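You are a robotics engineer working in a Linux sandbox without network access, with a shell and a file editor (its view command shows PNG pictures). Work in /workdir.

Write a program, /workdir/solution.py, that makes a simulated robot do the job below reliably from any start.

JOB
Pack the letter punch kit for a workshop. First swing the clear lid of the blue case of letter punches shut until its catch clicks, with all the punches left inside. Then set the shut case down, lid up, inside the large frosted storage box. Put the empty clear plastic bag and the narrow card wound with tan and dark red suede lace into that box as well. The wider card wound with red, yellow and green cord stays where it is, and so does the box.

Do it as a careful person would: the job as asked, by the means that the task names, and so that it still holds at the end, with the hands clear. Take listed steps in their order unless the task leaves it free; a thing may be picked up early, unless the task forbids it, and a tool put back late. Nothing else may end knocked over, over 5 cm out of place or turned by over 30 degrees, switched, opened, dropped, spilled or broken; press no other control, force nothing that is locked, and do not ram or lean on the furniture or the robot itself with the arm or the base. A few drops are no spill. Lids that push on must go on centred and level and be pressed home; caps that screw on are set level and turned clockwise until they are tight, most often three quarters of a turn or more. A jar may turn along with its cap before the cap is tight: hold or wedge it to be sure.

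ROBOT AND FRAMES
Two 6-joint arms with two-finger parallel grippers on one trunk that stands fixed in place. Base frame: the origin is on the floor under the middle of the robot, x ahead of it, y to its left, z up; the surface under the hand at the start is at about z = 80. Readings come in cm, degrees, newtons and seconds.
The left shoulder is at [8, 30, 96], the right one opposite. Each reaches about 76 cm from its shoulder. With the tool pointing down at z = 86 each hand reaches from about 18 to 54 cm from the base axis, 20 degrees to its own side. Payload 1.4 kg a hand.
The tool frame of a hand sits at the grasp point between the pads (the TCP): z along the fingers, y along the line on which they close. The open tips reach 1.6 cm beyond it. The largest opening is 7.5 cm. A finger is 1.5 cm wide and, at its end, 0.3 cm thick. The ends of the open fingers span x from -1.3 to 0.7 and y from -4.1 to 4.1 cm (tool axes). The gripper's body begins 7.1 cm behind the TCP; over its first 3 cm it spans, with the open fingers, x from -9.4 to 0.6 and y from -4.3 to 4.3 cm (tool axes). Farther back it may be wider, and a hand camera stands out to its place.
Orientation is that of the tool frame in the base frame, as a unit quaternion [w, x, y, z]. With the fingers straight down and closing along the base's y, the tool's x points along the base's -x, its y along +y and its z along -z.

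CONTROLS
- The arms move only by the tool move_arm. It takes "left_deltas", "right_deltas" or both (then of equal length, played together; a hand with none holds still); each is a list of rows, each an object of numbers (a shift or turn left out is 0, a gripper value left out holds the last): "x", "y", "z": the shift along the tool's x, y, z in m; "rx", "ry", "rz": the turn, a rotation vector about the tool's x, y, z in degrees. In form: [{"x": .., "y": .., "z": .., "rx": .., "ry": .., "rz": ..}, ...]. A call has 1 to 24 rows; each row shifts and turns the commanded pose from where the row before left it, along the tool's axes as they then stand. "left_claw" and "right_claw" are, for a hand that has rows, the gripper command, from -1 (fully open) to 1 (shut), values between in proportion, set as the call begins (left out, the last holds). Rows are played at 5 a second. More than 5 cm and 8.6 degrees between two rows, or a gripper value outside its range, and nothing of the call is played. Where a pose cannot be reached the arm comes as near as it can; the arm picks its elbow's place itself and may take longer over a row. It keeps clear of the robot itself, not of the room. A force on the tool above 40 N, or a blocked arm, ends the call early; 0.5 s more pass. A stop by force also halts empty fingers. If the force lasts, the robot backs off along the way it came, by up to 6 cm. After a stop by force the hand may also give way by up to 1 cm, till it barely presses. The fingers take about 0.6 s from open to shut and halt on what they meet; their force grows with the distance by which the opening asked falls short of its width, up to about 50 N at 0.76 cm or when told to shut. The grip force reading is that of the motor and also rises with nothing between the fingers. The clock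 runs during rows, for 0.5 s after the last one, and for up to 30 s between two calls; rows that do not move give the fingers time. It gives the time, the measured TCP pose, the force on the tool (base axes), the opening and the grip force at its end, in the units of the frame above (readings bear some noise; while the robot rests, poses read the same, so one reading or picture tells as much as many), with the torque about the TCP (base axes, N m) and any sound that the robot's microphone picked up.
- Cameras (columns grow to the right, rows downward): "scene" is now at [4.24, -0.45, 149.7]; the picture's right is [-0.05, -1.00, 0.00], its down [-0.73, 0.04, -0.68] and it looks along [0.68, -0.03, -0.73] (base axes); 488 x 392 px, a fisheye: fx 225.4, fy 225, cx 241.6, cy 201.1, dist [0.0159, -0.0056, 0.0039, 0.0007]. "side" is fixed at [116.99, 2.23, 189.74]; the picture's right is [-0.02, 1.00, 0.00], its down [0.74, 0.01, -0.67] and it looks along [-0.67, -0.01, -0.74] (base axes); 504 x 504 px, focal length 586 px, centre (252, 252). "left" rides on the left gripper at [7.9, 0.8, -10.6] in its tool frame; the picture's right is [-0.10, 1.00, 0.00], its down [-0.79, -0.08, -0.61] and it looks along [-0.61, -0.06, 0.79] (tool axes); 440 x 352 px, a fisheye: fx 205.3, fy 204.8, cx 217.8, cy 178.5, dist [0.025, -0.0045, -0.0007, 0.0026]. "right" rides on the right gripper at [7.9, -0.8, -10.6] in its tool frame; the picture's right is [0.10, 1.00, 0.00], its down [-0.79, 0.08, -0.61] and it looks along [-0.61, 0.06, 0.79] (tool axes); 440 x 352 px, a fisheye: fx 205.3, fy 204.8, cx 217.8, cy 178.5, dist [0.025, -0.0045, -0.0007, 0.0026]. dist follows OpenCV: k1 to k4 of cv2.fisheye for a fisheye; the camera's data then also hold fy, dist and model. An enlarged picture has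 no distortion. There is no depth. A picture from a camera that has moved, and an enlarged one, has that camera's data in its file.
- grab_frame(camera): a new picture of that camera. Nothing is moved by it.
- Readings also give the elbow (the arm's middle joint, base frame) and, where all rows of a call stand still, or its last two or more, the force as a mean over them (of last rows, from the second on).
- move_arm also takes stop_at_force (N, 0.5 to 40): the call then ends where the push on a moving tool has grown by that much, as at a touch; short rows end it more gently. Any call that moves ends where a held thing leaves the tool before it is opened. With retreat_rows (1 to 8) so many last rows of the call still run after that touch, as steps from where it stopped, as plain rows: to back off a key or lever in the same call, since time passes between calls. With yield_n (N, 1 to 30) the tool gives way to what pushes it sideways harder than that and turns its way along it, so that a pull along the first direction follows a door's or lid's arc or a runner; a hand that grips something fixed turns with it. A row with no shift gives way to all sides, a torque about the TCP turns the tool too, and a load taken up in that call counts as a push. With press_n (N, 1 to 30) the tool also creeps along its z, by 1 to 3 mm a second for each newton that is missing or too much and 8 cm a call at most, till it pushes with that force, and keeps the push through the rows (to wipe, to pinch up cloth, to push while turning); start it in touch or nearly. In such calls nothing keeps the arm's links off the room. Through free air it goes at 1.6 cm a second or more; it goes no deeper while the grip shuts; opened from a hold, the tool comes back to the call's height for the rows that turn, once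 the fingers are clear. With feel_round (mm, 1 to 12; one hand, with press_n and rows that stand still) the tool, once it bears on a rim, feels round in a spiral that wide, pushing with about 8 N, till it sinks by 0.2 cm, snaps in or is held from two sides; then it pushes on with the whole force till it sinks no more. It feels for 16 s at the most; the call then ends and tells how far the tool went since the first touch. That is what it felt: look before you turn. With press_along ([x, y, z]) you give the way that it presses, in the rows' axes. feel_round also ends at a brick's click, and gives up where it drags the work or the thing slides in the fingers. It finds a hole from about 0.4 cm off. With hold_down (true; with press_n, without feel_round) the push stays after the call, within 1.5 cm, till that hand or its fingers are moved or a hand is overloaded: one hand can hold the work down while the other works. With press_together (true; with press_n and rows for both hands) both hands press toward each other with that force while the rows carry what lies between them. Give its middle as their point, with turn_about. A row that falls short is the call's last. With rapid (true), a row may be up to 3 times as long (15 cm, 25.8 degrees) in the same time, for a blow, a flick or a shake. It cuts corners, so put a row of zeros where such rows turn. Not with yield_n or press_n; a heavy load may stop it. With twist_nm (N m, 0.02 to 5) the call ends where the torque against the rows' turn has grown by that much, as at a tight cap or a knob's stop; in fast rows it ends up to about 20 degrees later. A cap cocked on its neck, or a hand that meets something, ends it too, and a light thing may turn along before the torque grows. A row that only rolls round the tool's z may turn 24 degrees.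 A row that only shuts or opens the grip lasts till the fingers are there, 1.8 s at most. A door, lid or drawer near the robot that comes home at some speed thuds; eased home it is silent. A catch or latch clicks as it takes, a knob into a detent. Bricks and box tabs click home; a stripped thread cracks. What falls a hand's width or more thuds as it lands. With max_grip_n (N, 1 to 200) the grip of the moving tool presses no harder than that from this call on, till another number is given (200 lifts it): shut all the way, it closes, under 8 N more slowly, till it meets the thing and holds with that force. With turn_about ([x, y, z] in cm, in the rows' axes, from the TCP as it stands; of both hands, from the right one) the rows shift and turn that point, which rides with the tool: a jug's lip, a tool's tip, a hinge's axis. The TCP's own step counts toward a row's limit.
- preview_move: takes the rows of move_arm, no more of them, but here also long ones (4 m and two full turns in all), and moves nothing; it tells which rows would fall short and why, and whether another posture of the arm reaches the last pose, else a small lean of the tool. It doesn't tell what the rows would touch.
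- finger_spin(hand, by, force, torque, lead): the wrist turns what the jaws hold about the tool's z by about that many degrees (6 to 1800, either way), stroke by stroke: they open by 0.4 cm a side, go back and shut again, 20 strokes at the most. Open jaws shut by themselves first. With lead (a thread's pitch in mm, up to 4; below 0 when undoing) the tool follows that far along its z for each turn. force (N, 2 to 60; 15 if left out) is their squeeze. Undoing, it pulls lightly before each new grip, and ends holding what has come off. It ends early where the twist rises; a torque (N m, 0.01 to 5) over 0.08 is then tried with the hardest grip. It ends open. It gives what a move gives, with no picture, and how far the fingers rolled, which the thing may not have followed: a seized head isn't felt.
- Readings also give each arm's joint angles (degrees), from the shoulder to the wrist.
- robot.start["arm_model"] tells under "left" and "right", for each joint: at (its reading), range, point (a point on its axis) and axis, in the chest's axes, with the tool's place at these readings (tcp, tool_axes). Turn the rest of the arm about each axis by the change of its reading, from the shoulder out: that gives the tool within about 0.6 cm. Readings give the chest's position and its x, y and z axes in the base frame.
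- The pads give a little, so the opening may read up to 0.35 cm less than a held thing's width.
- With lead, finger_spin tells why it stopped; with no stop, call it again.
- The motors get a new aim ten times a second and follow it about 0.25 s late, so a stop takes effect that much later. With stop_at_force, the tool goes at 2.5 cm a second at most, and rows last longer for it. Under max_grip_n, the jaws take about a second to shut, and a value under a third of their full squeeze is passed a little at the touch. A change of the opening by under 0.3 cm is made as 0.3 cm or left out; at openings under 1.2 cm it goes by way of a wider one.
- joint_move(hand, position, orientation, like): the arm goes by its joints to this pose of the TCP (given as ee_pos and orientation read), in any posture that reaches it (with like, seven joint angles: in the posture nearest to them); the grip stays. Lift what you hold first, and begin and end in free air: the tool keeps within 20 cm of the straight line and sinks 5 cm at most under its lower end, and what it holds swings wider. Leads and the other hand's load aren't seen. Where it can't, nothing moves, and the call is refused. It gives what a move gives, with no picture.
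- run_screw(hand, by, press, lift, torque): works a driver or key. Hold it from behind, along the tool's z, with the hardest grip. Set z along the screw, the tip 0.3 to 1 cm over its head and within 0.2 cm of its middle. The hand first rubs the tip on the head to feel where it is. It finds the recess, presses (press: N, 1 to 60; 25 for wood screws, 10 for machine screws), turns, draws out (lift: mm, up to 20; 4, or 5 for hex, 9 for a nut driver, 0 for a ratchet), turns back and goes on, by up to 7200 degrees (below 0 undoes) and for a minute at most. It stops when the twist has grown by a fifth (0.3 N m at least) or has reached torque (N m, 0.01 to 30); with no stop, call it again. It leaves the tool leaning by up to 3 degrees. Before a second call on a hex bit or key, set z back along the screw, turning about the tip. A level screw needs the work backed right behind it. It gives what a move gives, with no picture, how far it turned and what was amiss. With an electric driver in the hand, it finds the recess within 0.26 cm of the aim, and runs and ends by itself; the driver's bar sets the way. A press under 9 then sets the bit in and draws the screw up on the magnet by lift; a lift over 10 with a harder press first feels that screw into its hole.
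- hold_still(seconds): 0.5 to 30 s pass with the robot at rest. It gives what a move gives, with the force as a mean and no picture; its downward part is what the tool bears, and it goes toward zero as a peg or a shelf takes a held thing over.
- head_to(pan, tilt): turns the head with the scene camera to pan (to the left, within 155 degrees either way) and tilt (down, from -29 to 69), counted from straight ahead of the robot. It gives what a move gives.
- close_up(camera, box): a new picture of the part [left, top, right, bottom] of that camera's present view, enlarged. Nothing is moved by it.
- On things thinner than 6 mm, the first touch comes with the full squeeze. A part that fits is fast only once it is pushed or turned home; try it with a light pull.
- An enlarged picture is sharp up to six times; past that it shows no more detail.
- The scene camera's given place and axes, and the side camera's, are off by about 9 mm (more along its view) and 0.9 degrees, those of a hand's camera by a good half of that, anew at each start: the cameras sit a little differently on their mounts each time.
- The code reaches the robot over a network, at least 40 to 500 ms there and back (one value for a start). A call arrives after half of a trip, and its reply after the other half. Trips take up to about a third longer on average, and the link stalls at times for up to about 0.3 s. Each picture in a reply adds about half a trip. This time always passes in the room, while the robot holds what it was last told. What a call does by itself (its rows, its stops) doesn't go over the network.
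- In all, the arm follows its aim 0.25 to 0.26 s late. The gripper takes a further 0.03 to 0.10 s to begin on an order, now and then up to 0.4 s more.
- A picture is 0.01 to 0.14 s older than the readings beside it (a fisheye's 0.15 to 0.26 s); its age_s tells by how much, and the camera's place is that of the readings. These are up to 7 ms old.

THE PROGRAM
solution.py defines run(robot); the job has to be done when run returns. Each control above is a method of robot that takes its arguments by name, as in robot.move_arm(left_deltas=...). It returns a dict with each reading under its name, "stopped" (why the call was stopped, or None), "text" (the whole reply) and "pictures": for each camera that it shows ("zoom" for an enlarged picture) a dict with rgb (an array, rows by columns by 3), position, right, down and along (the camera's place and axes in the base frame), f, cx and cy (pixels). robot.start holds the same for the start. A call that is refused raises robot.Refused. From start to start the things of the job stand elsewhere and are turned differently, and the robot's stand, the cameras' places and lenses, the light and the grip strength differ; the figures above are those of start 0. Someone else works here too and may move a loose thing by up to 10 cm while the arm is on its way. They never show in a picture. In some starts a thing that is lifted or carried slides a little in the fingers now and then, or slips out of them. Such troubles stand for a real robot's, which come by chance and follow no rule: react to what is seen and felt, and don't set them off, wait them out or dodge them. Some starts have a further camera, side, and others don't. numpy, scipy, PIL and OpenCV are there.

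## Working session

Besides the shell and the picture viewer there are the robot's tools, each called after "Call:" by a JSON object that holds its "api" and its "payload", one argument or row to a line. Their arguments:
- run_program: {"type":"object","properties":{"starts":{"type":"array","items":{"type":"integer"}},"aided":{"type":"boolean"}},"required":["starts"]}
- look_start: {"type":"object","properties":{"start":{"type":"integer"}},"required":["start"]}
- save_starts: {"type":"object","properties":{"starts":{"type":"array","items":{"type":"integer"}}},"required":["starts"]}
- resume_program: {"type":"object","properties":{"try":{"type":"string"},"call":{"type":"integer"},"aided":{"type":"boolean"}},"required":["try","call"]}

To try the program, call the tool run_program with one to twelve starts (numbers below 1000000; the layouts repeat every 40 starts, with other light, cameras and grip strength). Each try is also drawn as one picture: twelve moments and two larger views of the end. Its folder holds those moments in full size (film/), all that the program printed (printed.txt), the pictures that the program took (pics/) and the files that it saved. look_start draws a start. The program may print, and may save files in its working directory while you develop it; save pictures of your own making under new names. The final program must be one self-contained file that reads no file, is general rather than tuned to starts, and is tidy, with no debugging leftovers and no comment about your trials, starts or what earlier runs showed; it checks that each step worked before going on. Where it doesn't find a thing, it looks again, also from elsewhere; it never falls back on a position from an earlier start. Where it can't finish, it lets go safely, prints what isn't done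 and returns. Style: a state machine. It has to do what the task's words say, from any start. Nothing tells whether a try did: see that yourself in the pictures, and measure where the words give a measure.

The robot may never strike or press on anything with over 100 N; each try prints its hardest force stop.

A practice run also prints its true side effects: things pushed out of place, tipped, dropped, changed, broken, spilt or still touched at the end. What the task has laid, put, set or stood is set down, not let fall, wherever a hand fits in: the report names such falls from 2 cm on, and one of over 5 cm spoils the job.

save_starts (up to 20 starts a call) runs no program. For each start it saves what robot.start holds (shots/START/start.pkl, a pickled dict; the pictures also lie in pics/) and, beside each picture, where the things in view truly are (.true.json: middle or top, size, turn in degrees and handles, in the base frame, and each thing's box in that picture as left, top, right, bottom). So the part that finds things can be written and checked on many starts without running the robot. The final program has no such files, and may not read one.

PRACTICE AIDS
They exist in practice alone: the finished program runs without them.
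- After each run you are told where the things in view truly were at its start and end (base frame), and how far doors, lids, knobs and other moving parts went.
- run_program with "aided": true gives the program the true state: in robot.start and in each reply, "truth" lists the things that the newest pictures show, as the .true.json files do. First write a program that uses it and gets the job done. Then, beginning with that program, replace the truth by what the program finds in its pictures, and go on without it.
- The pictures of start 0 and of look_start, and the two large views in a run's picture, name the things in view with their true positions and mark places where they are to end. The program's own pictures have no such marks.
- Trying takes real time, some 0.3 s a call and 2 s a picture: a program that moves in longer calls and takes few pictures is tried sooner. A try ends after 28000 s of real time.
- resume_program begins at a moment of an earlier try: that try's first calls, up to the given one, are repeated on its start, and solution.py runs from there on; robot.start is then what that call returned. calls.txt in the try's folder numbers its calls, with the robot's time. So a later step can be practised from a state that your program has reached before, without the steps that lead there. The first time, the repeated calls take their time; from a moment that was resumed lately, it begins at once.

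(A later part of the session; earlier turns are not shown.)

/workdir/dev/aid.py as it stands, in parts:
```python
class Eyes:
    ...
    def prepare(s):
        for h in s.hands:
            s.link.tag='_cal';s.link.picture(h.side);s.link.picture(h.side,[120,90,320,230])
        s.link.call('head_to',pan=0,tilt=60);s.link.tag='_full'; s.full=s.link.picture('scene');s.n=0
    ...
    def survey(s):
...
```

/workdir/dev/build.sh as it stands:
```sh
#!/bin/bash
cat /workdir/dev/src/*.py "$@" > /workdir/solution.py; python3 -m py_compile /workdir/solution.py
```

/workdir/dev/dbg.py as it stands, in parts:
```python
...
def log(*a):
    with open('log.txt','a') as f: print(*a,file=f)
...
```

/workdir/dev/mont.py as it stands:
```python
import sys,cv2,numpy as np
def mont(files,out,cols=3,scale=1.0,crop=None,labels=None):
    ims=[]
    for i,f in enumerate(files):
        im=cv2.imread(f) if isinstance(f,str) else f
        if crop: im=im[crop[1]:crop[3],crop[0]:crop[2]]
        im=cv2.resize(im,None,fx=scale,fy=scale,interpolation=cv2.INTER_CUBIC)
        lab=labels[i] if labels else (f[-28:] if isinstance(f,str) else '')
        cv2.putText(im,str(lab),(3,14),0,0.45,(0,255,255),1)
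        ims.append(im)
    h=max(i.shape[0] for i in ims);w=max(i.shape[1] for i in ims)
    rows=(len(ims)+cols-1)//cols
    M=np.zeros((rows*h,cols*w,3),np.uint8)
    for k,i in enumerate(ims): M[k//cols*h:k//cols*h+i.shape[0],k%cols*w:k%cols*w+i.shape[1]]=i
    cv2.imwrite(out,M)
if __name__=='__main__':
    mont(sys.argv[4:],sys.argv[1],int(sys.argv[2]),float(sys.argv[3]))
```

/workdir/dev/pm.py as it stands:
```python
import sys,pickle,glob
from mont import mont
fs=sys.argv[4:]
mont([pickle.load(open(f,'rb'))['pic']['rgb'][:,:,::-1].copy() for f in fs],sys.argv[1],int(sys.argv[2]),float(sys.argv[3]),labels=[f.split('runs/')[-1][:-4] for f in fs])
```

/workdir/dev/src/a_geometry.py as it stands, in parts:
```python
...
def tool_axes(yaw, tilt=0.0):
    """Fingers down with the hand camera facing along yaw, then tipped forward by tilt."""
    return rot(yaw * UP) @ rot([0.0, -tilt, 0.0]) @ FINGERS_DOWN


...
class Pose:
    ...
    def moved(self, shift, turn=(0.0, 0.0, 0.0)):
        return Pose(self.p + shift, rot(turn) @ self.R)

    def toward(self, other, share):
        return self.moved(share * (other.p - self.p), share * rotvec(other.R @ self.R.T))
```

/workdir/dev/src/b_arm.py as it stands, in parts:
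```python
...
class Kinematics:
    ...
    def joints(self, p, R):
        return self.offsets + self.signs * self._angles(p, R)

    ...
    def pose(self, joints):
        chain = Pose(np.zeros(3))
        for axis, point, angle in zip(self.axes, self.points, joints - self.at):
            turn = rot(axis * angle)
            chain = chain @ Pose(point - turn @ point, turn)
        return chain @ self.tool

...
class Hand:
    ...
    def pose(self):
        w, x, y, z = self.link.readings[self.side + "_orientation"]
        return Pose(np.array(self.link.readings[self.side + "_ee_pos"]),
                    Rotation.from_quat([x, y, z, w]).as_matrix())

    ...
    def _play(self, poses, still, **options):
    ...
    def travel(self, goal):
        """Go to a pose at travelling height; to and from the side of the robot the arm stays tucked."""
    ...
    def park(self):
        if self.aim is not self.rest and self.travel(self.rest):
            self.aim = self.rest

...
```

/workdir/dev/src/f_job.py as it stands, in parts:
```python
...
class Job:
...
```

```bash
cd /workdir; head -62 runs/009_start0/log.txt | cut -c1-260
```

```text
== PREPARE
[1] t=1.4 left rows=4 p=[39.62, 29.99, 95.29] lag=[-0.06  0.03 -0.71] [0.1 1.  0. ] dq=[-0.   0.9  0.6 -0.4  0.1  0. ] F=[1.7, -0.3, -0.5] w=7.49 g=0.1  
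[2] t=5.7 left rows=18 p=[4.01, 53.71, 98.95] lag=[ 0.1  -0.19 -0.05] [-0.   0.2 -0.2] dq=[ 0.3 -0.5  0.6 -0.3  0.1  0.1] F=[0.6, -2.4, -2.7] w=7.49 g=0.1  
[3] t=7.2 right rows=4 p=[39.65, -30.06, 95.51] lag=[-0.27  0.   -0.49] [0. 1. 0.] dq=[ 0.   0.4  0.6 -0.1  0.1 -0.1] F=[-1.1, 0.6, -2.6] w=7.49 g=0.1  
[4] t=11.5 right rows=18 p=[3.94, -54.1, 99.14] lag=[ 0.03 -0.18  0.14] [-0.2  0.3  0.2] dq=[ 0.2  0.1 -0.5 -0.   0.2  0.1] F=[0.8, 0.7, -1.3] w=7.49 g=0.1  
== SURVEY
TRUTH {'punch case lid': ([49.1, 5.0, 85.7], None, None, 105.0, None), 'letter punch case': ([42.3, 5.0, 81.4], -90.0, 0, None, None), 'clear cord bag': ([42.5, 24.0, 81.2], None, None, None, 84.6), 'frosted storage box': ([37.9, -24.3, 85.2], -93.0, 0, None, 
== SHUT_LID
[18] t=19.0 left rows=6 p=[3.99, 53.76, 98.99] lag=[ 0.08 -0.14 -0.01] [ 0.1  0.1 -0.1] dq=[ 0.2 -0.5  0.5 -0.3  0.1  0.2] F=[0.3, -3.8, -1.7] w=0.0 g=36.6  
[19] t=22.7 left rows=15 p=[29.83, 33.29, 98.81] lag=[ 0.08 -0.14 -0.19] [-0.4  0.2  0. ] dq=[ 0.1  0.3  0.1 -0.2 -0.3  0.1] F=[-1.5, 0.4, -1.7] w=0.0 g=35.7  
[20] t=26.6 left rows=15 p=[53.69, 8.22, 96.21] lag=[-0.31 -0.01  0.21] [-0.1  0.2  0. ] dq=[ 0.1 -1.1  1.6 -0.4 -0.2  0.1] F=[-5.6, 4.3, -1.9] w=0.0 g=35.8  
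  seen case [42.5  5.  80. ] 0 moved [0. 0. 0.]
[22] t=28.7 left rows=6 p=[54.06, 8.04, 86.57] lag=[ 0.06 -0.19  0.47] [-0.4 -0.5 -0. ] dq=[ 0.1 -0.5  0.  -0.2 -0.1  0.1] F=[1.4, -0.8, 1.0] w=0.0 g=35.8  
[23] t=32.2 left rows=14 p=[40.82, 8.21, 88.36] lag=[ 0.02 -0.02 -0.44] [-0.1  0.7 -0.4] dq=[-0.1  0.8 -0.2 -0.1 -0.5 -0.4] F=[5.4, -2.3, 0.7] w=0.0 g=36.2  
[24] t=34.5 left rows=8 p=[40.83, 8.17, 87.17] lag=[ 0.03 -0.06  0.77] [-0.5 -0.2 -0.3] dq=[-0.1 -0.8 -0.5  0.9 -0.5 -0.3] F=[2.7, -0.6, 3.3] w=0.0 g=35.9  ['heard: click']
[25] t=36.0 left rows=4 p=[40.7, 8.14, 95.25] lag=[-0.1  -0.09 -0.75] [ 0.1  0.9 -0.4] dq=[ 0.1  0.8  0.6 -0.6 -0.4 -0.2] F=[-2.3, 3.4, -2.7] w=0.0 g=36.1  
== SURVEY
[26] t=39.5 left rows=14 p=[29.04, 36.38, 98.93] lag=[-0.07  0.09 -0.07] [ 0.5  0.1 -0.1] dq=[ 0.1 -0.2  0.4 -0.2  0.5 -0. ] F=[-0.3, -0.6, 0.0] w=0.0 g=36.5  
[27] t=43.0 left rows=14 p=[4.11, 53.86, 99.07] lag=[ 0.2  -0.04  0.07] [ 0.2  0.2 -0.5] dq=[ 0.6 -0.3  0.1  0.   0.2  0.1] F=[1.0, -2.1, -1.6] w=0.0 g=36.3  
TRUTH {'punch case lid': ([42.5, 5.0, 84.7], None, None, -0.0, None), 'letter punch case': ([42.3, 5.0, 81.4], -90.0, 0, None, None), 'clear cord bag': ([42.5, 24.0, 81.2], None, None, None, 84.6), 'frosted storage box': ([37.9, -24.3, 85.2], -93.0, 0, None, N
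== PLAN
== APPROACH case right src [42.5  5.  80. ] 0 tgt [ 38.2 -18.3  80.3] -3 box tilt 15
[32] t=47.0 right rows=6 p=[3.87, -54.05, 99.09] lag=[-0.04 -0.13  0.09] [-0.2  0.2  0.1] dq=[ 0.1  0.1 -0.3  0.1  0.2  0.1] F=[0.4, -0.6, 0.2] w=7.49 g=0.0  
[33] t=51.1 right rows=16 p=[29.78, -29.79, 98.91] lag=[-0.08 -0.08 -0.09] [ 0.1 -0.1 -0.5] dq=[-0.3 -0.3  0.4 -0.2 -0.1  0.2] F=[1.2, -0.9, 0.9] w=7.49 g=0.0  
[34] t=55.0 right rows=16 p=[42.68, 4.83, 96.54] lag=[ 0.18 -0.17  0.54] [ 0.3 -0.5 -0.6] dq=[-0.2 -0.3 -0.6  0.3  0.4  0.5] F=[-9.1, -10.4, -5.2] w=7.49 g=0.1  
  seen case [42.5  5.  80. ] 0 moved [0. 0. 0.]
[36] t=57.2 right rows=5 p=[42.69, 4.79, 89.42] lag=[ 0.19 -0.21  0.07] [-0.2  0.  -0.2] dq=[-0.3  0.3 -0.6  0.5  0.2 -0. ] F=[-4.9, -3.9, -1.0] w=7.49 g=0.0  
[37] t=58.7 right rows=4 p=[42.44, 5.02, 87.98] lag=[ 0.13 -0.19 -0.5 ] [-0.7  0.4 -0.3] dq=[-0.2  1.4 -1.4  0.9  0.2 -0. ] F=[5.5, 4.8, 0.9] w=7.49 g=0.1  
[38] t=60.0 right rows=3 p=[42.41, 5.03, 88.24] lag=[ 0.04 -0.16 -0.81] [-0.6  0.5 -0.3] dq=[-0.2  0.9  0.1 -0.2  0.2  0.1] F=[6.7, 6.0, 0.3] w=7.49 g=0.1  
[39] t=61.3 right rows=3 p=[42.45, 4.97, 88.48] lag=[-0.01 -0.19 -0.88] [-0.6  0.6 -0.2] dq=[-0.1  0.5  1.  -0.7  0.1  0.2] F=[-1.7, 0.0, -2.3] w=7.49 g=0.2  
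  seen case [42.5  5.  80. ] 0 moved [0. 0. 0.]
== GRASP
[41] t=63.1 right rows=4 p=[42.55, 5.05, 88.05] lag=[ 0.04 -0.14 -0.45] [-0.4  0.5 -0.3] dq=[-0.2  0.6 -0.1  0.1  0.   0.2] F=[-0.6, 0.0, -1.4] w=7.49 g=0.1  
[42] t=64.6 right rows=4 p=[42.54, 5.11, 87.65] lag=[ 0.08 -0.03  0.45] [ 0.2 -0.1 -0.3] dq=[-0.1 -0.1 -0.7  0.7 -0.1  0.1] F=[6.4, 7.0, 4.3] w=7.49 g=0.0  
[43] t=66.1 right rows=4 p=[42.53, 5.09, 87.55] lag=[0.11 0.06 2.11] [ 1.  -1.  -0.2] dq=[-0.1 -1.9 -1.1  1.6 -0.   0.2] F=[4.5, 3.5, 7.9] w=7.49 g=0.0  
== RECOVER
[44] t=68.0 right rows=6 p=[42.53, 5.09, 87.55] lag=[0.11 0.06 2.11] [ 1.  -1.  -0.2] dq=[-0.1 -1.9 -1.1  1.6 -0.   0.2] F=[4.4, 3.4, 7.1] w=7.49 g=0.0  
[45] t=70.0 right rows=7 p=[42.55, 4.99, 95.12] lag=[ 0.13 -0.04 -0.88] [-0.8  0.7 -0.1] dq=[-0.1  1.3 -0.5  0.3  0.1 -0.1] F=[10.9, 10.0, 4.2] w=7.49 g=0.0  
== SURVEY
[46] t=73.9 right rows=16 p=[29.88, -29.57, 98.89] lag=[ 0.02  0.11 -0.11] [-0.2  0.3  0.5] dq=[ 0.4  0.3 -0.  -0.   0.2 -0.1] F=[-0.9, -0.1, -1.0] w=7.49 g=0.1  
[47] t=77.8 right rows=16 p=[3.98, -54.12, 99.05] lag=[ 0.07 -0.2   0.05] [0.2 0.2 0.1] dq=[ 0.3  0.5 -0.6  0.2  0.2  0.3] F=[-0.4, -2.5, 0.7] w=7.49 g=0.1  
TRUTH {'punch case lid': ([42.5, 5.0, 84.7], None, None, -0.0, None), 'letter punch case': ([42.3, 5.0, 81.4], -90.0, 0, None, None), 'clear cord bag': ([42.5, 24.0, 81.2], None, None, None, 84.6), 'frosted storage box': ([37.9, -24.3, 85.2], -93.0, 0, None, N
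== PLAN
== APPROACH case right src [42.5  5.  80. ] 0 tgt [ 38.2 -18.3  80.3] -3 box tilt 15
[53] t=82.1 right rows=6 p=[3.98, -54.11, 99.04] lag=[ 0.07 -0.19  0.04] [0.2 0.2 0.1] dq=[ 0.3  0.5 -0.6  0.2  0.2  0.3] F=[0.5, -2.3, 1.2] w=7.49 g=0.0  
[54] t=86.0 right rows=16 p=[29.79, -29.84, 99.08] lag=[-0.07 -0.13  0.08] [ 0.2 -0.1 -0.5] dq=[-0.5 -0.3  0.1  0.1 -0.2  0.1] F=[-2.3, -0.5, -0.6] w=7.49 g=0.0  
[55] t=89.9 right rows=16 p=[42.9, 4.85, 96.44] lag=[ 0.4  -0.15  0.44] [ 0.3 -0.7 -0.9] dq=[-0.3 -0.1 -0.8  0.1  0.6  0.6] F=[-7.9, -7.6, -3.3] w=7.49 g=0.0  
  seen case [42.5  5.  80. ] 0 moved [0. 0. 0.]
[57] t=91.9 right rows=5 p=[42.59, 4.7, 89.39] lag=[ 0.09 -0.3   0.04] [-0.4  0.1 -0.5] dq=[-0.3 -0.3  0.4  0.1  0.2  0.2] F=[3.0, 3.9, 1.3] w=7.49 g=0.0  
[58] t=93.4 right rows=4 p=[42.86, 5.17, 89.33] lag=[ 0.45 -0.13  0.82] [ 0.5 -0.5 -0.5] dq=[-0.4  0.2 -2.2  1.3  0.1  0.1] F=[0.4, 0.8, 2.5] w=7.49 g=0.1  
[59] t=94.9 right rows=4 p=[42.34, 4.93, 87.55] lag=[ 0.29 -0.2  -0.18] [-0.1  0.1 -0.3] dq=[-0.4  0.4 -0.4  0.1 -0.1 -0.1] F=[1.1, -0.4, -0.4] w=7.49 g=0.2  
[60] t=96.4 right rows=4 p=[42.4, 5.05, 88.5] lag=[ 0.19 -0.15 -0.23] [-0.2  0.2 -0.2] dq=[-0.3  0.7 -0.8  0.3 -0.1 -0.1] F=[3.6, 2.9, -0.3] w=7.49 g=0.2  
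[61] t=97.8 right rows=3 p=[42.53, 5.1, 88.93] lag=[ 0.22 -0.05  0.15] [-0.  -0.1 -0.1] dq=[-0.2  0.8 -1.7  1.  -0.  -0.1] F=[7.9, 6.8, 2.0] w=7.49 g=0.1  
  seen case [42.5  5.  80. ] 0 moved [0. 0. 0.]
[63] t=99.3 right rows=3 p=[42.43, 4.92, 88.07] lag=[ 0.15 -0.13 -0.33] [-0.4  0.2  0. ] dq=[-0.3  0.8 -0.8  0.5  0.  -0.2] F=[3.9, 3.3, 0.1] w=7.49 g=0.1  
[64] t=100.6 right rows=3 p=[42.59, 5.08, 88.72] lag=[ 0.24 -0.05 -0.16] [-0.2  0.2 -0.1] dq=[-0.1  1.  -1.6  0.7  0.   0. ] F=[3.1, 3.4, 1.3] w=7.49 g=0.0  
[65] t=101.9 right rows=3 p=[42.4, 4.89, 88.19] lag=[ 0.14 -0.16 -0.52] [-0.5  0.6 -0.3] dq=[-0.3  1.2 -1.   0.6 -0.   0.1] F=[4.9, 5.8, 1.4] w=7.49 g=0.0  
[66] t=103.2 right rows=3 p=[42.54, 4.99, 88.63] lag=[ 0.18 -0.17 -0.44] [-0.4  0.5 -0.2] dq=[-0.3  1.2 -1.2  0.8  0.  -0.1] F=[7.3, 5.9, 0.6] w=7.49 g=0.1  
== GRASP
[67] t=104.7 right rows=4 p=[42.34, 4.89, 87.64] lag=[ 0.02 -0.28 -0.54] [-0.8  0.8  0. ] dq=[-0.3  1.2 -0.9  0.9  0.  -0.3] F=[7.8, 6.5, 1.3] w=7.49 g=0.1  
[68] t=106.2 right rows=4 p=[42.35, 4.86, 87.6] lag=[-0.13 -0.42  0.21] [-0.9  0.8 -0.1] dq=[-0.2  0.6 -1.5  2.3  0.2 -0.1] F=[6.9, 5.6, 3.8] w=7.49 g=0.1  
[69] t=107.7 right rows=4 p=[42.37, 4.82, 87.5] lag=[-0.26 -0.6   1.74] [-0.6  0.4 -0.4] dq=[-0.2 -1.2 -1.6  3.5  0.1  0.1] F=[6.2, 5.8, 9.0] w=7.49 g=0.1  
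```

```bash
cd /workdir/dev; ls ../runs/009_start0/*.pkl | head -30 | xargs -n1 basename | tr '\n' ' '; R=../runs/009_start0; python3 pm.py ../view/a.png 3 1.2 $R/p021_left_case.pkl $R/p035_right_case.pkl $R/p040_right_case.pkl $R/p005* $R/p006* $R/p031*
```

```text
p005_left_cal.pkl p006_left_cal.pkl p007_right_cal.pkl p008_right_cal.pkl p010_scene_full.pkl p011_scene_R.pkl p012_scene_M.pkl p013_scene_L.pkl p014_scene_case.pkl p015_scene_box.pkl p016_scene_bag.pkl p017_scene_card.pkl p021_left_case.pkl p028_scene_R.pkl p029_scene_M.pkl p030_scene_L.pkl p031_scene_case.pkl p035_right_case.pkl p040_right_case.pkl p048_scene_R.pkl p049_scene_M.pkl p050_scene_L.pkl p051_scene_case.pkl p052_scene_box.pkl p056_right_case.pkl p062_right_case.pkl p075_scene_R.pkl p076_scene_M.pkl p077_scene_L.pkl p078_scene_case.pkl 
```

View /workdir/view/a.png

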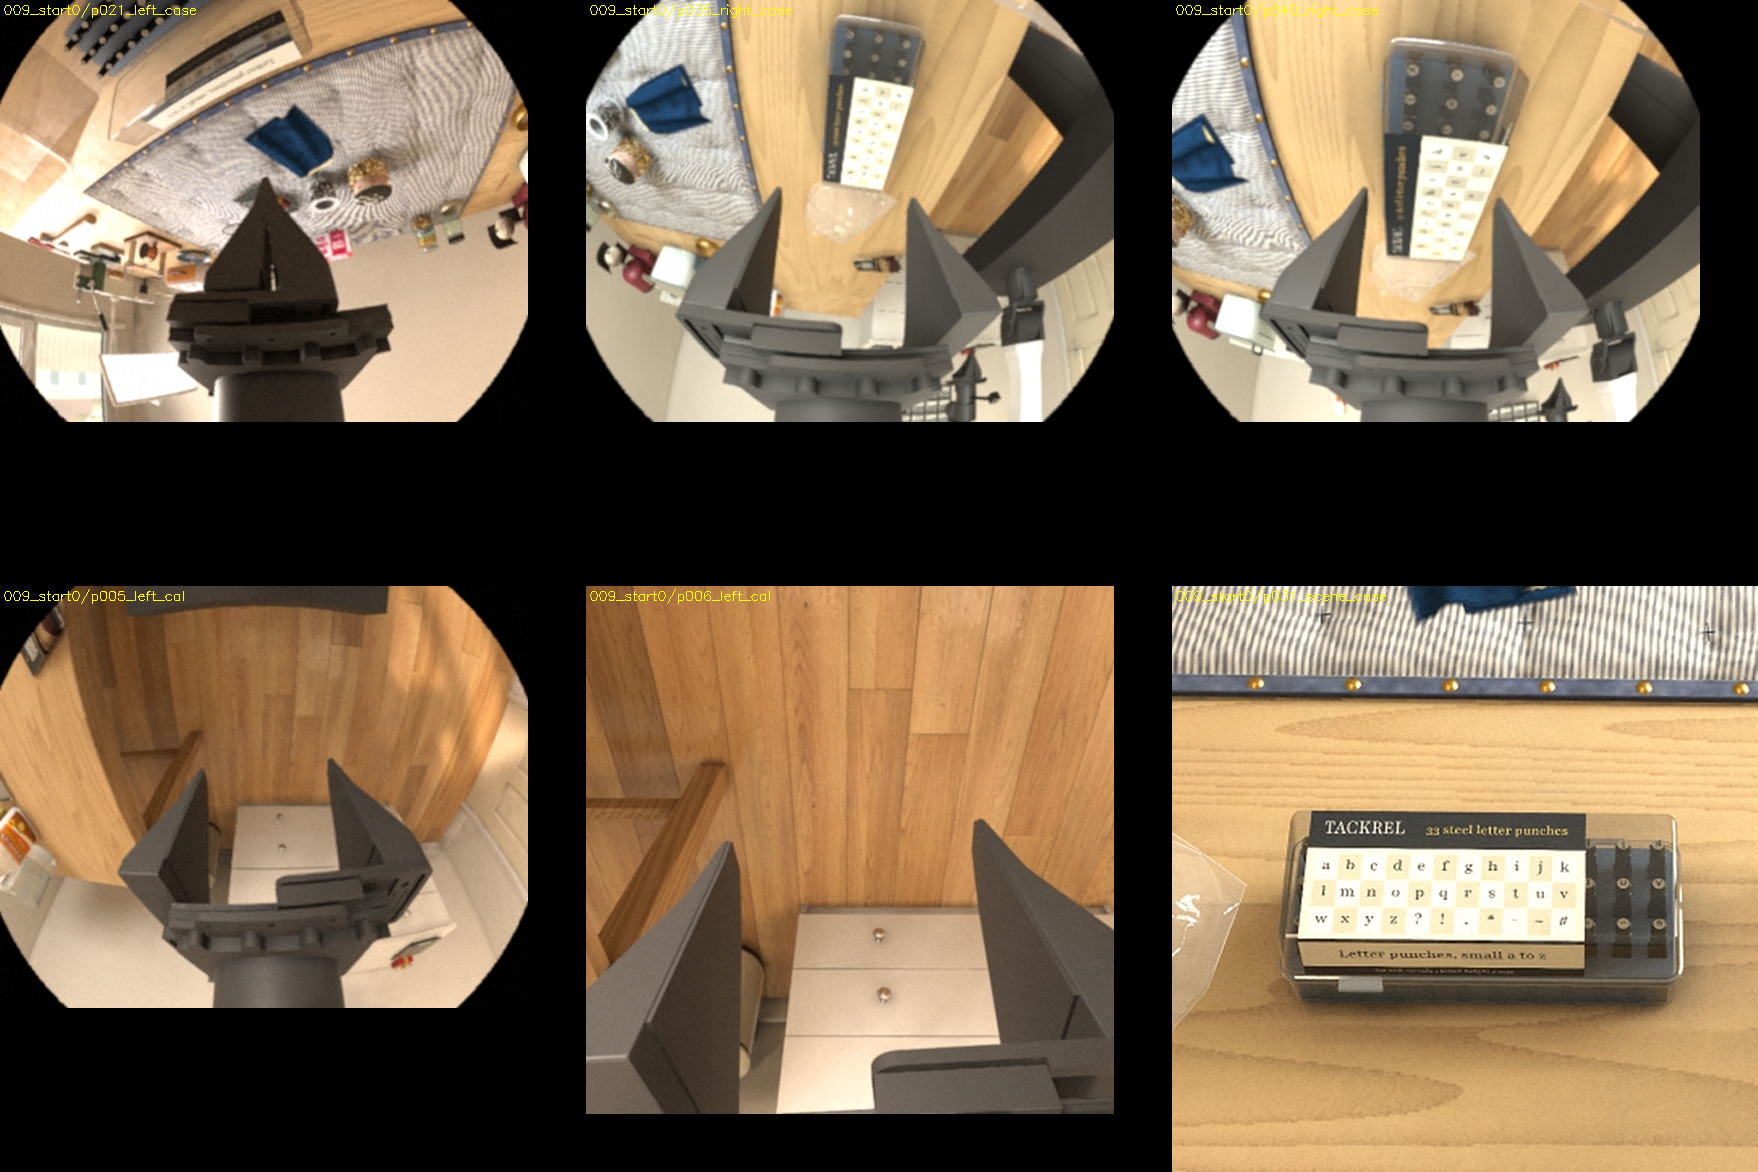

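```bash
cd /workdir/dev; cat > e6.py <<'E'


def run(robot):
    j=Job(robot);j.prepare();j.survey()
    h=j.hands[1];log('DYN')
    g=Pose(np.array([42.5,-5,97.]),tool_axes(90,25))
    h.travel(g)
    rng=np.random.default_rng(1)
    for mode in ('fast','slow','dither'):
        log('MODE',mode)
        for i in range(8):
            a=g.moved(rng.normal(0,0.4,3))
            if mode=='fast': h._play([a],2)
            elif mode=='slow': h._play([h.aim.toward(a,s) for s in np.linspace(0,1,9)[1:]],2)
            else:
                q=h.arm.joints(a.p,a.R)
                h._play([h.arm.pose(q+np.array([.5,1,1,1,.6,.6])*amp) for amp in (1.2,1.2,-1,-1,.8,.8,-.6,-.6,.4,.4,-.2,-.2)]+[a],2)
        h._play([],10)
    h.park()
E
./build.sh dbg.py aid.py e6.py
```

```text
(no output)
```

Call:
{"api": "run_program", "payload": {
  "starts": [1,2,3,4,6,10,11,13,14,21,22,23],
  "aided": true
}}

```text
start 1: the program ran to its end; ended at 102 s after 48 calls; force stops 0; side effects: none; picture: runs/010_start1/film.png
truly, at the start (base frame, cm): punch case lid middle [49.1, 5.0, 85.7], turned to 105.0 degrees (shut 0.0, open 105.0); letter punch case middle [42.3, 5.0, 81.4], turned -90.0 degrees; frosted storage box top [37.9, -22.9, 80.3], turned 102.0 degrees; clear cord bag middle [42.5, 24.0, 81.2]; frosted storage box middle [37.9, -22.9, 85.2], turned 102.0 degrees; suede lace card middle [46.4, 49.2, 81.2], turned -132.0 degrees; letter punch middle [40.5, 12.5, 82.6], turned -90.0 degrees; letter punch middle [42.5, 12.5, 82.6], turned -90.0 degrees; letter punch middle [44.5, 12.5, 82.6], turned -90.0 degrees; letter punch middle [40.5, 11.0, 82.6], turned -90.0 degrees; letter punch middle [42.5, 11.0, 82.6], turned -90.0 degrees; letter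 punch middle [44.5, 11.0, 82.6], turned -90.0 degrees; letter punch middle [40.5, 9.5, 82.6], turned -90.0 degrees; letter punch middle [42.5, 9.5, 82.6], turned -90.0 degrees; letter punch middle [44.5, 9.5, 82.6], turned -90.0 degrees; letter punch middle [40.5, 8.0, 82.6], turned -90.0 degrees
truly, at the end (base frame, cm): punch case lid middle [49.1, 5.0, 85.7], turned to 105.0 degrees (shut 0.0, open 105.0); letter punch case middle [42.3, 5.0, 81.4], turned -90.0 degrees; frosted storage box top [37.9, -22.9, 80.3], turned 102.0 degrees; clear cord bag middle [42.5, 24.0, 81.2]; frosted storage box middle [37.9, -22.9, 85.2], turned 102.0 degrees; suede lace card middle [46.4, 49.2, 81.2], turned -132.0 degrees
truly, parts that move: punch case lid turns from 0 (shut) to 105 (open) degrees: 105 at the start, 105 to 105 on the way, 105 at the end

start 2: the program ran to its end; ended at 100 s after 48 calls; force stops 0; side effects: none; picture: runs/010_start2/film.png
truly, at the start (base frame, cm): punch case lid middle [49.1, 5.0, 85.7], turned to 105.0 degrees (shut 0.0, open 105.0); letter punch case middle [42.3, 5.0, 81.4], turned -90.0 degrees; frosted storage box top [40.8, -27.8, 80.3], turned -91.0 degrees; clear cord bag middle [42.5, 24.0, 81.2]; frosted storage box middle [40.8, -27.8, 85.2], turned -91.0 degrees; suede lace card middle [44.3, 43.9, 81.2], turned -1.0 degrees; letter punch middle [40.5, 12.5, 82.6], turned -90.0 degrees; letter punch middle [42.5, 12.5, 82.6], turned -90.0 degrees; letter punch middle [44.5, 12.5, 82.6], turned -90.0 degrees; letter punch middle [40.5, 11.0, 82.6], turned -90.0 degrees; letter punch middle [42.5, 11.0, 82.6], turned -90.0 degrees; letter punch middle [44.5, 11.0, 82.6], turned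 -90.0 degrees; letter punch middle [40.5, 9.5, 82.6], turned -90.0 degrees; letter punch middle [42.5, 9.5, 82.6], turned -90.0 degrees; letter punch middle [44.5, 9.5, 82.6], turned -90.0 degrees; letter punch middle [40.5, 8.0, 82.6], turned -90.0 degrees
truly, at the end (base frame, cm): punch case lid middle [49.1, 5.0, 85.7], turned to 105.0 degrees (shut 0.0, open 105.0); letter punch case middle [42.3, 5.0, 81.4], turned -90.0 degrees; frosted storage box top [40.8, -27.8, 80.3], turned -91.0 degrees; clear cord bag middle [42.5, 24.0, 81.2]; frosted storage box middle [40.8, -27.8, 85.2], turned -91.0 degrees; suede lace card middle [44.3, 43.9, 81.2], turned -1.0 degrees
truly, parts that move: punch case lid turns from 0 (shut) to 105 (open) degrees: 105 at the start, 105 to 105 on the way, 105 at the end

start 3: the program ran to its end; ended at 102 s after 48 calls; force stops 0; side effects: none; picture: runs/010_start3/film.png
truly, at the start (base frame, cm): punch case lid middle [49.1, -15.0, 85.7], turned to 105.0 degrees (shut 0.0, open 105.0); letter punch case middle [42.3, -15.0, 81.4], turned -90.0 degrees; frosted storage box top [37.8, -55.5, 80.3], turned 85.0 degrees; clear cord bag middle [42.5, 4.0, 81.2]; frosted storage box middle [37.8, -55.5, 85.2], turned 85.0 degrees; suede lace card middle [48.9, 23.7, 81.2], turned 69.0 degrees; letter punch middle [40.5, -22.5, 82.6], turned -90.0 degrees; letter punch middle [42.5, -22.5, 82.6], turned -90.0 degrees; letter punch middle [40.5, -21.0, 82.6], turned -90.0 degrees; letter punch middle [42.5, -21.0, 82.6], turned -90.0 degrees; letter punch middle [40.5, -19.5, 82.6], turned -90.0 degrees; letter punch middle [42.5, -19.5, 82.6], turned -90.0 degrees; letter punch middle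 [44.5, -19.5, 82.6], turned -90.0 degrees; letter punch middle [40.5, -18.0, 82.6], turned -90.0 degrees; letter punch middle [42.5, -18.0, 82.6], turned -90.0 degrees; letter punch middle [44.5, -18.0, 82.6], turned -90.0 degrees
truly, at the end (base frame, cm): punch case lid middle [49.1, -15.0, 85.7], turned to 105.0 degrees (shut 0.0, open 105.0); letter punch case middle [42.3, -15.0, 81.4], turned -90.0 degrees; frosted storage box top [37.8, -55.5, 80.3], turned 85.0 degrees; clear cord bag middle [42.5, 4.0, 81.2]; frosted storage box middle [37.8, -55.5, 85.2], turned 85.0 degrees; suede lace card middle [48.9, 23.7, 81.2], turned 69.0 degrees
truly, parts that move: punch case lid turns from 0 (shut) to 105 (open) degrees: 105 at the start, 105 to 105 on the way, 105 at the end

start 4: the program ran to its end; ended at 108 s after 48 calls; force stops 0; side effects: none; picture: runs/010_start4/film.png
truly, at the start (base frame, cm): punch case lid middle [49.1, 5.0, 85.7], turned to 105.0 degrees (shut 0.0, open 105.0); letter punch case middle [42.3, 5.0, 81.4], turned -90.0 degrees; frosted storage box top [38.6, -25.6, 80.3], turned -72.0 degrees; clear cord bag middle [42.5, 24.0, 81.2]; frosted storage box middle [38.6, -25.6, 85.2], turned -72.0 degrees; suede lace card middle [50.0, 43.0, 81.2], turned 178.0 degrees; letter punch middle [40.5, 12.5, 82.6], turned -90.0 degrees; letter punch middle [42.5, 12.5, 82.6], turned -90.0 degrees; letter punch middle [44.5, 12.5, 82.6], turned -90.0 degrees; letter punch middle [40.5, 11.0, 82.6], turned -90.0 degrees; letter punch middle [42.5, 11.0, 82.6], turned -90.0 degrees; letter punch middle [44.5, 11.0, 82.6], turned -90.0 degrees; letter punch middle [40.5, 9.5, 82.6], turned -90.0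 degrees; letter punch middle [42.5, 9.5, 82.6], turned -90.0 degrees; letter punch middle [44.5, 9.5, 82.6], turned -90.0 degrees; letter punch middle [40.5, 8.0, 82.6], turned -90.0 degrees
truly, at the end (base frame, cm): punch case lid middle [49.1, 5.0, 85.7], turned to 105.0 degrees (shut 0.0, open 105.0); letter punch case middle [42.3, 5.0, 81.4], turned -90.0 degrees; frosted storage box top [38.6, -25.6, 80.3], turned -72.0 degrees; clear cord bag middle [42.5, 24.0, 81.2]; frosted storage box middle [38.6, -25.6, 85.2], turned -72.0 degrees; suede lace card middle [50.0, 43.0, 81.2], turned 178.0 degrees
truly, parts that move: punch case lid turns from 0 (shut) to 105 (open) degrees: 105 at the start, 105 to 105 on the way, 105 at the end

start 6: the program ran to its end; ended at 95 s after 48 calls; force stops 0; side effects: none; picture: runs/010_start6/film.png
truly, at the start (base frame, cm): punch case lid middle [49.1, -5.0, 85.7], turned to 105.0 degrees (shut 0.0, open 105.0); letter punch case middle [42.3, -5.0, 81.4], turned -90.0 degrees; frosted storage box top [40.1, -44.4, 80.3], turned -121.0 degrees; clear cord bag middle [42.5, 14.0, 81.2]; frosted storage box middle [40.1, -44.4, 85.2], turned -121.0 degrees; suede lace card middle [34.4, 28.0, 81.2], turned 37.0 degrees; letter punch middle [40.5, -12.5, 82.6], turned -90.0 degrees; letter punch middle [42.5, -12.5, 82.6], turned -90.0 degrees; letter punch middle [40.5, -11.0, 82.6], turned -90.0 degrees; letter punch middle [44.5, -12.5, 82.6], turned -90.0 degrees; letter punch middle [42.5, -11.0, 82.6], turned -90.0 degrees; letter punch middle [40.5, -9.5, 82.6], turned -90.0 degrees; letter punch middle [44.5, -11.0, 82.6], turned -90.0 degrees; letter punch middle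 [42.5, -9.5, 82.6], turned -90.0 degrees; letter punch middle [40.5, -8.0, 82.6], turned -90.0 degrees; letter punch middle [44.5, -9.5, 82.6], turned -90.0 degrees
truly, at the end (base frame, cm): punch case lid middle [49.1, -5.0, 85.7], turned to 105.0 degrees (shut 0.0, open 105.0); letter punch case middle [42.3, -5.0, 81.4], turned -90.0 degrees; frosted storage box top [40.1, -44.4, 80.3], turned -121.0 degrees; clear cord bag middle [42.5, 14.0, 81.2]; frosted storage box middle [40.1, -44.4, 85.2], turned -121.0 degrees; suede lace card middle [34.4, 28.0, 81.2], turned 37.0 degrees
truly, parts that move: punch case lid turns from 0 (shut) to 105 (open) degrees: 105 at the start, 105 to 105 on the way, 105 at the end

start 10: the program ran to its end; ended at 95 s after 48 calls; force stops 0; side effects: none; picture: runs/010_start10/film.png
truly, at the start (base frame, cm): punch case lid middle [54.1, 0.0, 85.7], turned to 105.0 degrees (shut 0.0, open 105.0); letter punch case middle [47.3, 0.0, 81.4], turned -90.0 degrees; frosted storage box top [45.6, -38.7, 80.3], turned -79.0 degrees; clear cord bag middle [47.5, 19.0, 81.2]; frosted storage box middle [45.6, -38.7, 85.2], turned -79.0 degrees; suede lace card middle [39.1, 42.3, 81.2], turned 70.0 degrees; letter punch middle [45.5, -7.5, 82.6], turned -90.0 degrees; letter punch middle [45.5, 7.5, 82.6], turned -90.0 degrees; letter punch middle [47.5, -7.5, 82.6], turned -90.0 degrees; letter punch middle [47.5, 7.5, 82.6], turned -90.0 degrees; letter punch middle [49.5, -7.5, 82.6], turned -90.0 degrees; letter punch middle [45.5, -6.0, 82.6], turned -90.0 degrees; letter punch middle [49.5, 7.5, 82.6], turned -90.0 degrees; letter punch middle [45.5, 6.0, 82.6], turned -90.0 degrees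; letter punch middle [47.5, -6.0, 82.6], turned -90.0 degrees; letter punch middle [47.5, 6.0, 82.6], turned -90.0 degrees
truly, at the end (base frame, cm): punch case lid middle [54.1, 0.0, 85.7], turned to 105.0 degrees (shut 0.0, open 105.0); letter punch case middle [47.3, 0.0, 81.4], turned -90.0 degrees; frosted storage box top [45.6, -38.7, 80.3], turned -79.0 degrees; clear cord bag middle [47.5, 19.0, 81.2]; frosted storage box middle [45.6, -38.7, 85.2], turned -79.0 degrees; suede lace card middle [39.1, 42.3, 81.2], turned 70.0 degrees
truly, parts that move: punch case lid turns from 0 (shut) to 105 (open) degrees: 105 at the start, 105 to 105 on the way, 105 at the end

start 11: the program ran to its end; ended at 96 s after 48 calls; force stops 0; side effects: none; picture: runs/010_start11/film.png
truly, at the start (base frame, cm): punch case lid middle [54.1, -10.0, 85.7], turned to 105.0 degrees (shut 0.0, open 105.0); letter punch case middle [47.3, -10.0, 81.4], turned -90.0 degrees; clear cord bag middle [47.5, 9.0, 81.2]; frosted storage box middle [45.4, -38.2, 85.2], turned -109.0 degrees; suede lace card middle [54.6, 29.3, 81.2], turned 149.0 degrees; letter punch middle [45.5, -17.5, 82.6], turned -90.0 degrees; letter punch middle [45.5, -16.0, 82.6], turned -90.0 degrees; letter punch middle [47.5, -17.5, 82.6], turned -90.0 degrees; letter punch middle [45.5, -14.5, 82.6], turned -90.0 degrees; letter punch middle [47.5, -16.0, 82.6], turned -90.0 degrees; letter punch middle [45.5, -13.0, 82.6], turned -90.0 degrees; letter punch middle [49.5, -17.5, 82.6], turned -90.0 degrees; letter punch middle [47.5, -14.5, 82.6], turned -90.0 degrees; letter punch middle [49.5, -16.0, 82.6], turned -90.0 degrees; letter punch middle [45.5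, -11.5, 82.6], turned -90.0 degrees; letter punch middle [47.5, -13.0, 82.6], turned -90.0 degrees
truly, at the end (base frame, cm): punch case lid middle [54.1, -10.0, 85.7], turned to 105.0 degrees (shut 0.0, open 105.0); letter punch case middle [47.3, -10.0, 81.4], turned -90.0 degrees; frosted storage box top [45.4, -38.2, 80.3], turned -109.0 degrees; clear cord bag middle [47.5, 9.0, 81.2]; frosted storage box middle [45.4, -38.2, 85.2], turned -109.0 degrees; suede lace card middle [54.6, 29.3, 81.2], turned 149.0 degrees
truly, parts that move: punch case lid turns from 0 (shut) to 105 (open) degrees: 105 at the start, 105 to 105 on the way, 105 at the end

start 13: the program ran to its end; ended at 95 s after 48 calls; force stops 0; side effects: none; picture: runs/010_start13/film.png
truly, at the start (base frame, cm): punch case lid middle [44.1, 10.0, 85.7], turned to 105.0 degrees (shut 0.0, open 105.0); letter punch case middle [37.3, 10.0, 81.4], turned -90.0 degrees; frosted storage box top [37.5, -20.0, 80.3], turned -90.0 degrees; clear cord bag middle [37.5, 29.0, 81.2]; frosted storage box middle [37.5, -20.0, 85.2], turned -90.0 degrees; suede lace card middle [28.5, 49.0, 81.2], turned 155.0 degrees; letter punch middle [39.5, 17.5, 82.6], turned -90.0 degrees; letter punch middle [37.5, 17.5, 82.6], turned -90.0 degrees; letter punch middle [35.5, 17.5, 82.6], turned -90.0 degrees; letter punch middle [39.5, 16.0, 82.6], turned -90.0 degrees; letter punch middle [37.5, 16.0, 82.6], turned -90.0 degrees; letter punch middle [35.5, 16.0, 82.6], turned -90.0 degrees; letter punch middle [39.5, 14.5, 82.6], turned -90.0 degrees; letter punch middle [37.5, 14.5, 82.6], turned -90.0 degrees; letter punch middle [35.5, 14.5, 82.6], turned -90.0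 degrees; letter punch middle [39.5, 13.0, 82.6], turned -90.0 degrees
truly, at the end (base frame, cm): punch case lid middle [44.1, 10.0, 85.7], turned to 105.0 degrees (shut 0.0, open 105.0); letter punch case middle [37.3, 10.0, 81.4], turned -90.0 degrees; frosted storage box top [37.5, -20.0, 80.3], turned -90.0 degrees; clear cord bag middle [37.5, 29.0, 81.2]; frosted storage box middle [37.5, -20.0, 85.2], turned -90.0 degrees; suede lace card middle [28.5, 49.0, 81.2], turned 155.0 degrees
truly, parts that move: punch case lid turns from 0 (shut) to 105 (open) degrees: 105 at the start, 105 to 105 on the way, 105 at the end; coil winder crank turns from 0 (shut) to 360 (open) degrees: 0 at the start, 0 to 0 on the way, 0 at the end; copper wire reel turns from 0 (shut) to 360 (open) degrees: 0 at the start, 0 to 0 on the way, 0 at the end

start 14: the program ran to its end; ended at 106 s after 48 calls; force stops 0; side effects: none; picture: runs/010_start14/film.png
truly, at the start (base frame, cm): punch case lid middle [49.1, 10.0, 85.7], turned to 105.0 degrees (shut 0.0, open 105.0); letter punch case middle [42.3, 10.0, 81.4], turned -90.0 degrees; frosted storage box top [39.9, -19.5, 80.3], turned 119.0 degrees; clear cord bag middle [42.5, 29.0, 81.2]; frosted storage box middle [39.9, -19.5, 85.2], turned 119.0 degrees; suede lace card middle [35.1, 55.6, 81.2], turned 104.0 degrees; letter punch middle [40.5, 17.5, 82.6], turned -90.0 degrees; letter punch middle [42.5, 17.5, 82.6], turned -90.0 degrees; letter punch middle [44.5, 17.5, 82.6], turned -90.0 degrees; letter punch middle [40.5, 16.0, 82.6], turned -90.0 degrees; letter punch middle [42.5, 16.0, 82.6], turned -90.0 degrees; letter punch middle [44.5, 16.0, 82.6], turned -90.0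 degrees; letter punch middle [40.5, 14.5, 82.6], turned -90.0 degrees; letter punch middle [42.5, 14.5, 82.6], turned -90.0 degrees; letter punch middle [44.5, 14.5, 82.6], turned -90.0 degrees; letter punch middle [40.5, 13.0, 82.6], turned -90.0 degrees
truly, at the end (base frame, cm): punch case lid middle [49.1, 10.0, 85.7], turned to 105.0 degrees (shut 0.0, open 105.0); letter punch case middle [42.3, 10.0, 81.4], turned -90.0 degrees; frosted storage box top [39.9, -19.5, 80.3], turned 119.0 degrees; clear cord bag middle [42.5, 29.0, 81.2]; frosted storage box middle [39.9, -19.5, 85.2], turned 119.0 degrees; suede lace card middle [35.1, 55.6, 81.2], turned 104.0 degrees
truly, parts that move: punch case lid turns from 0 (shut) to 105 (open) degrees: 105 at the start, 105 to 105 on the way, 105 at the end; coil winder crank turns from 0 (shut) to 360 (open) degrees: 0 at the start, 0 to 0 on the way, 0 at the end

start 21: the program ran to its end; ended at 104 s after 48 calls; force stops 0; side effects: none; picture: runs/010_start21/film.png
truly, at the start (base frame, cm): punch case lid middle [54.1, 5.0, 85.7], turned to 105.0 degrees (shut 0.0, open 105.0); letter punch case middle [47.3, 5.0, 81.4], turned -90.0 degrees; frosted storage box top [49.3, -28.9, 80.3], turned -101.0 degrees; clear cord bag middle [47.5, 24.0, 81.2]; frosted storage box middle [49.3, -28.9, 85.2], turned -101.0 degrees; suede lace card middle [42.5, 35.2, 81.2], turned -88.0 degrees; letter punch middle [45.5, 12.5, 82.6], turned -90.0 degrees; letter punch middle [47.5, 12.5, 82.6], turned -90.0 degrees; letter punch middle [45.5, 11.0, 82.6], turned -90.0 degrees; letter punch middle [49.5, 12.5, 82.6], turned -90.0 degrees; letter punch middle [47.5, 11.0,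 82.6], turned -90.0 degrees; letter punch middle [45.5, 9.5, 82.6], turned -90.0 degrees; letter punch middle [49.5, 11.0, 82.6], turned -90.0 degrees; letter punch middle [47.5, 9.5, 82.6], turned -90.0 degrees; letter punch middle [49.5, 9.5, 82.6], turned -90.0 degrees; letter punch middle [45.5, 8.0, 82.6], turned -90.0 degrees
truly, at the end (base frame, cm): punch case lid middle [54.1, 5.0, 85.7], turned to 105.0 degrees (shut 0.0, open 105.0); letter punch case middle [47.3, 5.0, 81.4], turned -90.0 degrees; frosted storage box top [49.3, -28.9, 80.3], turned -101.0 degrees; clear cord bag middle [47.5, 24.0, 81.2]; frosted storage box middle [49.3, -28.9, 85.2], turned -101.0 degrees; suede lace card middle [42.5, 35.2, 81.2], turned -88.0 degrees
truly, parts that move: punch case lid turns from 0 (shut) to 105 (open) degrees: 105 at the start, 105 to 105 on the way, 105 at the end

start 22: the program ran to its end; ended at 104 s after 48 calls; force stops 0; side effects: none; picture: runs/010_start22/film.png
truly, at the start (base frame, cm): punch case lid middle [49.1, -15.0, 85.7], turned to 105.0 degrees (shut 0.0, open 105.0); letter punch case middle [42.3, -15.0, 81.4], turned -90.0 degrees; frosted storage box top [39.5, -51.9, 80.3], turned 102.0 degrees; clear cord bag middle [42.5, 4.0, 81.2]; frosted storage box middle [39.5, -51.9, 85.2], turned 102.0 degrees; suede lace card middle [47.3, 22.2, 81.2], turned -61.0 degrees; letter punch middle [44.5, -22.5, 82.6], turned -90.0 degrees; letter punch middle [40.5, -15.0, 82.6], turned -90.0 degrees; letter punch middle [44.5, -18.0, 82.6], turned -90.0 degrees; letter punch middle [42.5, -15.0, 82.6], turned -90.0 degrees; letter punch middle [40.5, -13.5, 82.6], turned -90.0 degrees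; letter punch middle [44.5, -16.5, 82.6], turned -90.0 degrees; letter punch middle [42.5, -13.5, 82.6], turned -90.0 degrees; letter punch middle [44.5, -15.0, 82.6], turned -90.0 degrees; letter punch middle [40.5, -12.0, 82.6], turned -90.0 degrees; letter punch middle [42.5, -12.0, 82.6], turned -90.0 degrees
truly, at the end (base frame, cm): punch case lid middle [49.1, -15.0, 85.7], turned to 105.0 degrees (shut 0.0, open 105.0); letter punch case middle [42.3, -15.0, 81.4], turned -90.0 degrees; frosted storage box top [39.5, -51.9, 80.3], turned 102.0 degrees; clear cord bag middle [42.5, 4.0, 81.2]; frosted storage box middle [39.5, -51.9, 85.2], turned 102.0 degrees; suede lace card middle [47.3, 22.2, 81.2], turned -61.0 degrees
truly, parts that move: punch case lid turns from 0 (shut) to 105 (open) degrees: 105 at the start, 105 to 105 on the way, 105 at the end

start 23: the program ran to its end; ended at 98 s after 48 calls; force stops 0; side effects: none; picture: runs/010_start23/film.png
truly, at the start (base frame, cm): punch case lid middle [49.1, 10.0, 85.7], turned to 105.0 degrees (shut 0.0, open 105.0); letter punch case middle [42.3, 10.0, 81.4], turned -90.0 degrees; frosted storage box top [37.2, -17.5, 80.3], turned 94.0 degrees; clear cord bag middle [42.5, 29.0, 81.2]; frosted storage box middle [37.2, -17.5, 85.2], turned 94.0 degrees; suede lace card middle [46.8, 52.7, 81.2], turned 156.0 degrees; letter punch middle [40.5, 17.5, 82.6], turned -90.0 degrees; letter punch middle [42.5, 17.5, 82.6], turned -90.0 degrees; letter punch middle [44.5, 17.5, 82.6], turned -90.0 degrees; letter punch middle [40.5, 16.0, 82.6], turned -90.0 degrees; letter punch middle [42.5, 16.0, 82.6], turned -90.0 degrees; letter punch middle [44.5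, 16.0, 82.6], turned -90.0 degrees; letter punch middle [40.5, 14.5, 82.6], turned -90.0 degrees; letter punch middle [42.5, 14.5, 82.6], turned -90.0 degrees; letter punch middle [44.5, 14.5, 82.6], turned -90.0 degrees; letter punch middle [40.5, 13.0, 82.6], turned -90.0 degrees
truly, at the end (base frame, cm): punch case lid middle [49.1, 10.0, 85.7], turned to 105.0 degrees (shut 0.0, open 105.0); letter punch case middle [42.3, 10.0, 81.4], turned -90.0 degrees; frosted storage box top [37.2, -17.5, 80.3], turned 94.0 degrees; clear cord bag middle [42.5, 29.0, 81.2]; frosted storage box middle [37.2, -17.5, 85.2], turned 94.0 degrees; suede lace card middle [46.8, 52.7, 81.2], turned 156.0 degrees
truly, parts that move: punch case lid turns from 0 (shut) to 105 (open) degrees: 105 at the start, 105 to 105 on the way, 105 at the end; coil winder crank turns from 0 (shut) to 360 (open) degrees: 0 at the start, 0 to 0 on the way, 0 at the end; copper wire reel turns from 0 (shut) to 360 (open) degrees: 0 at the start, 0 to 0 on the way, 0 at the end
```

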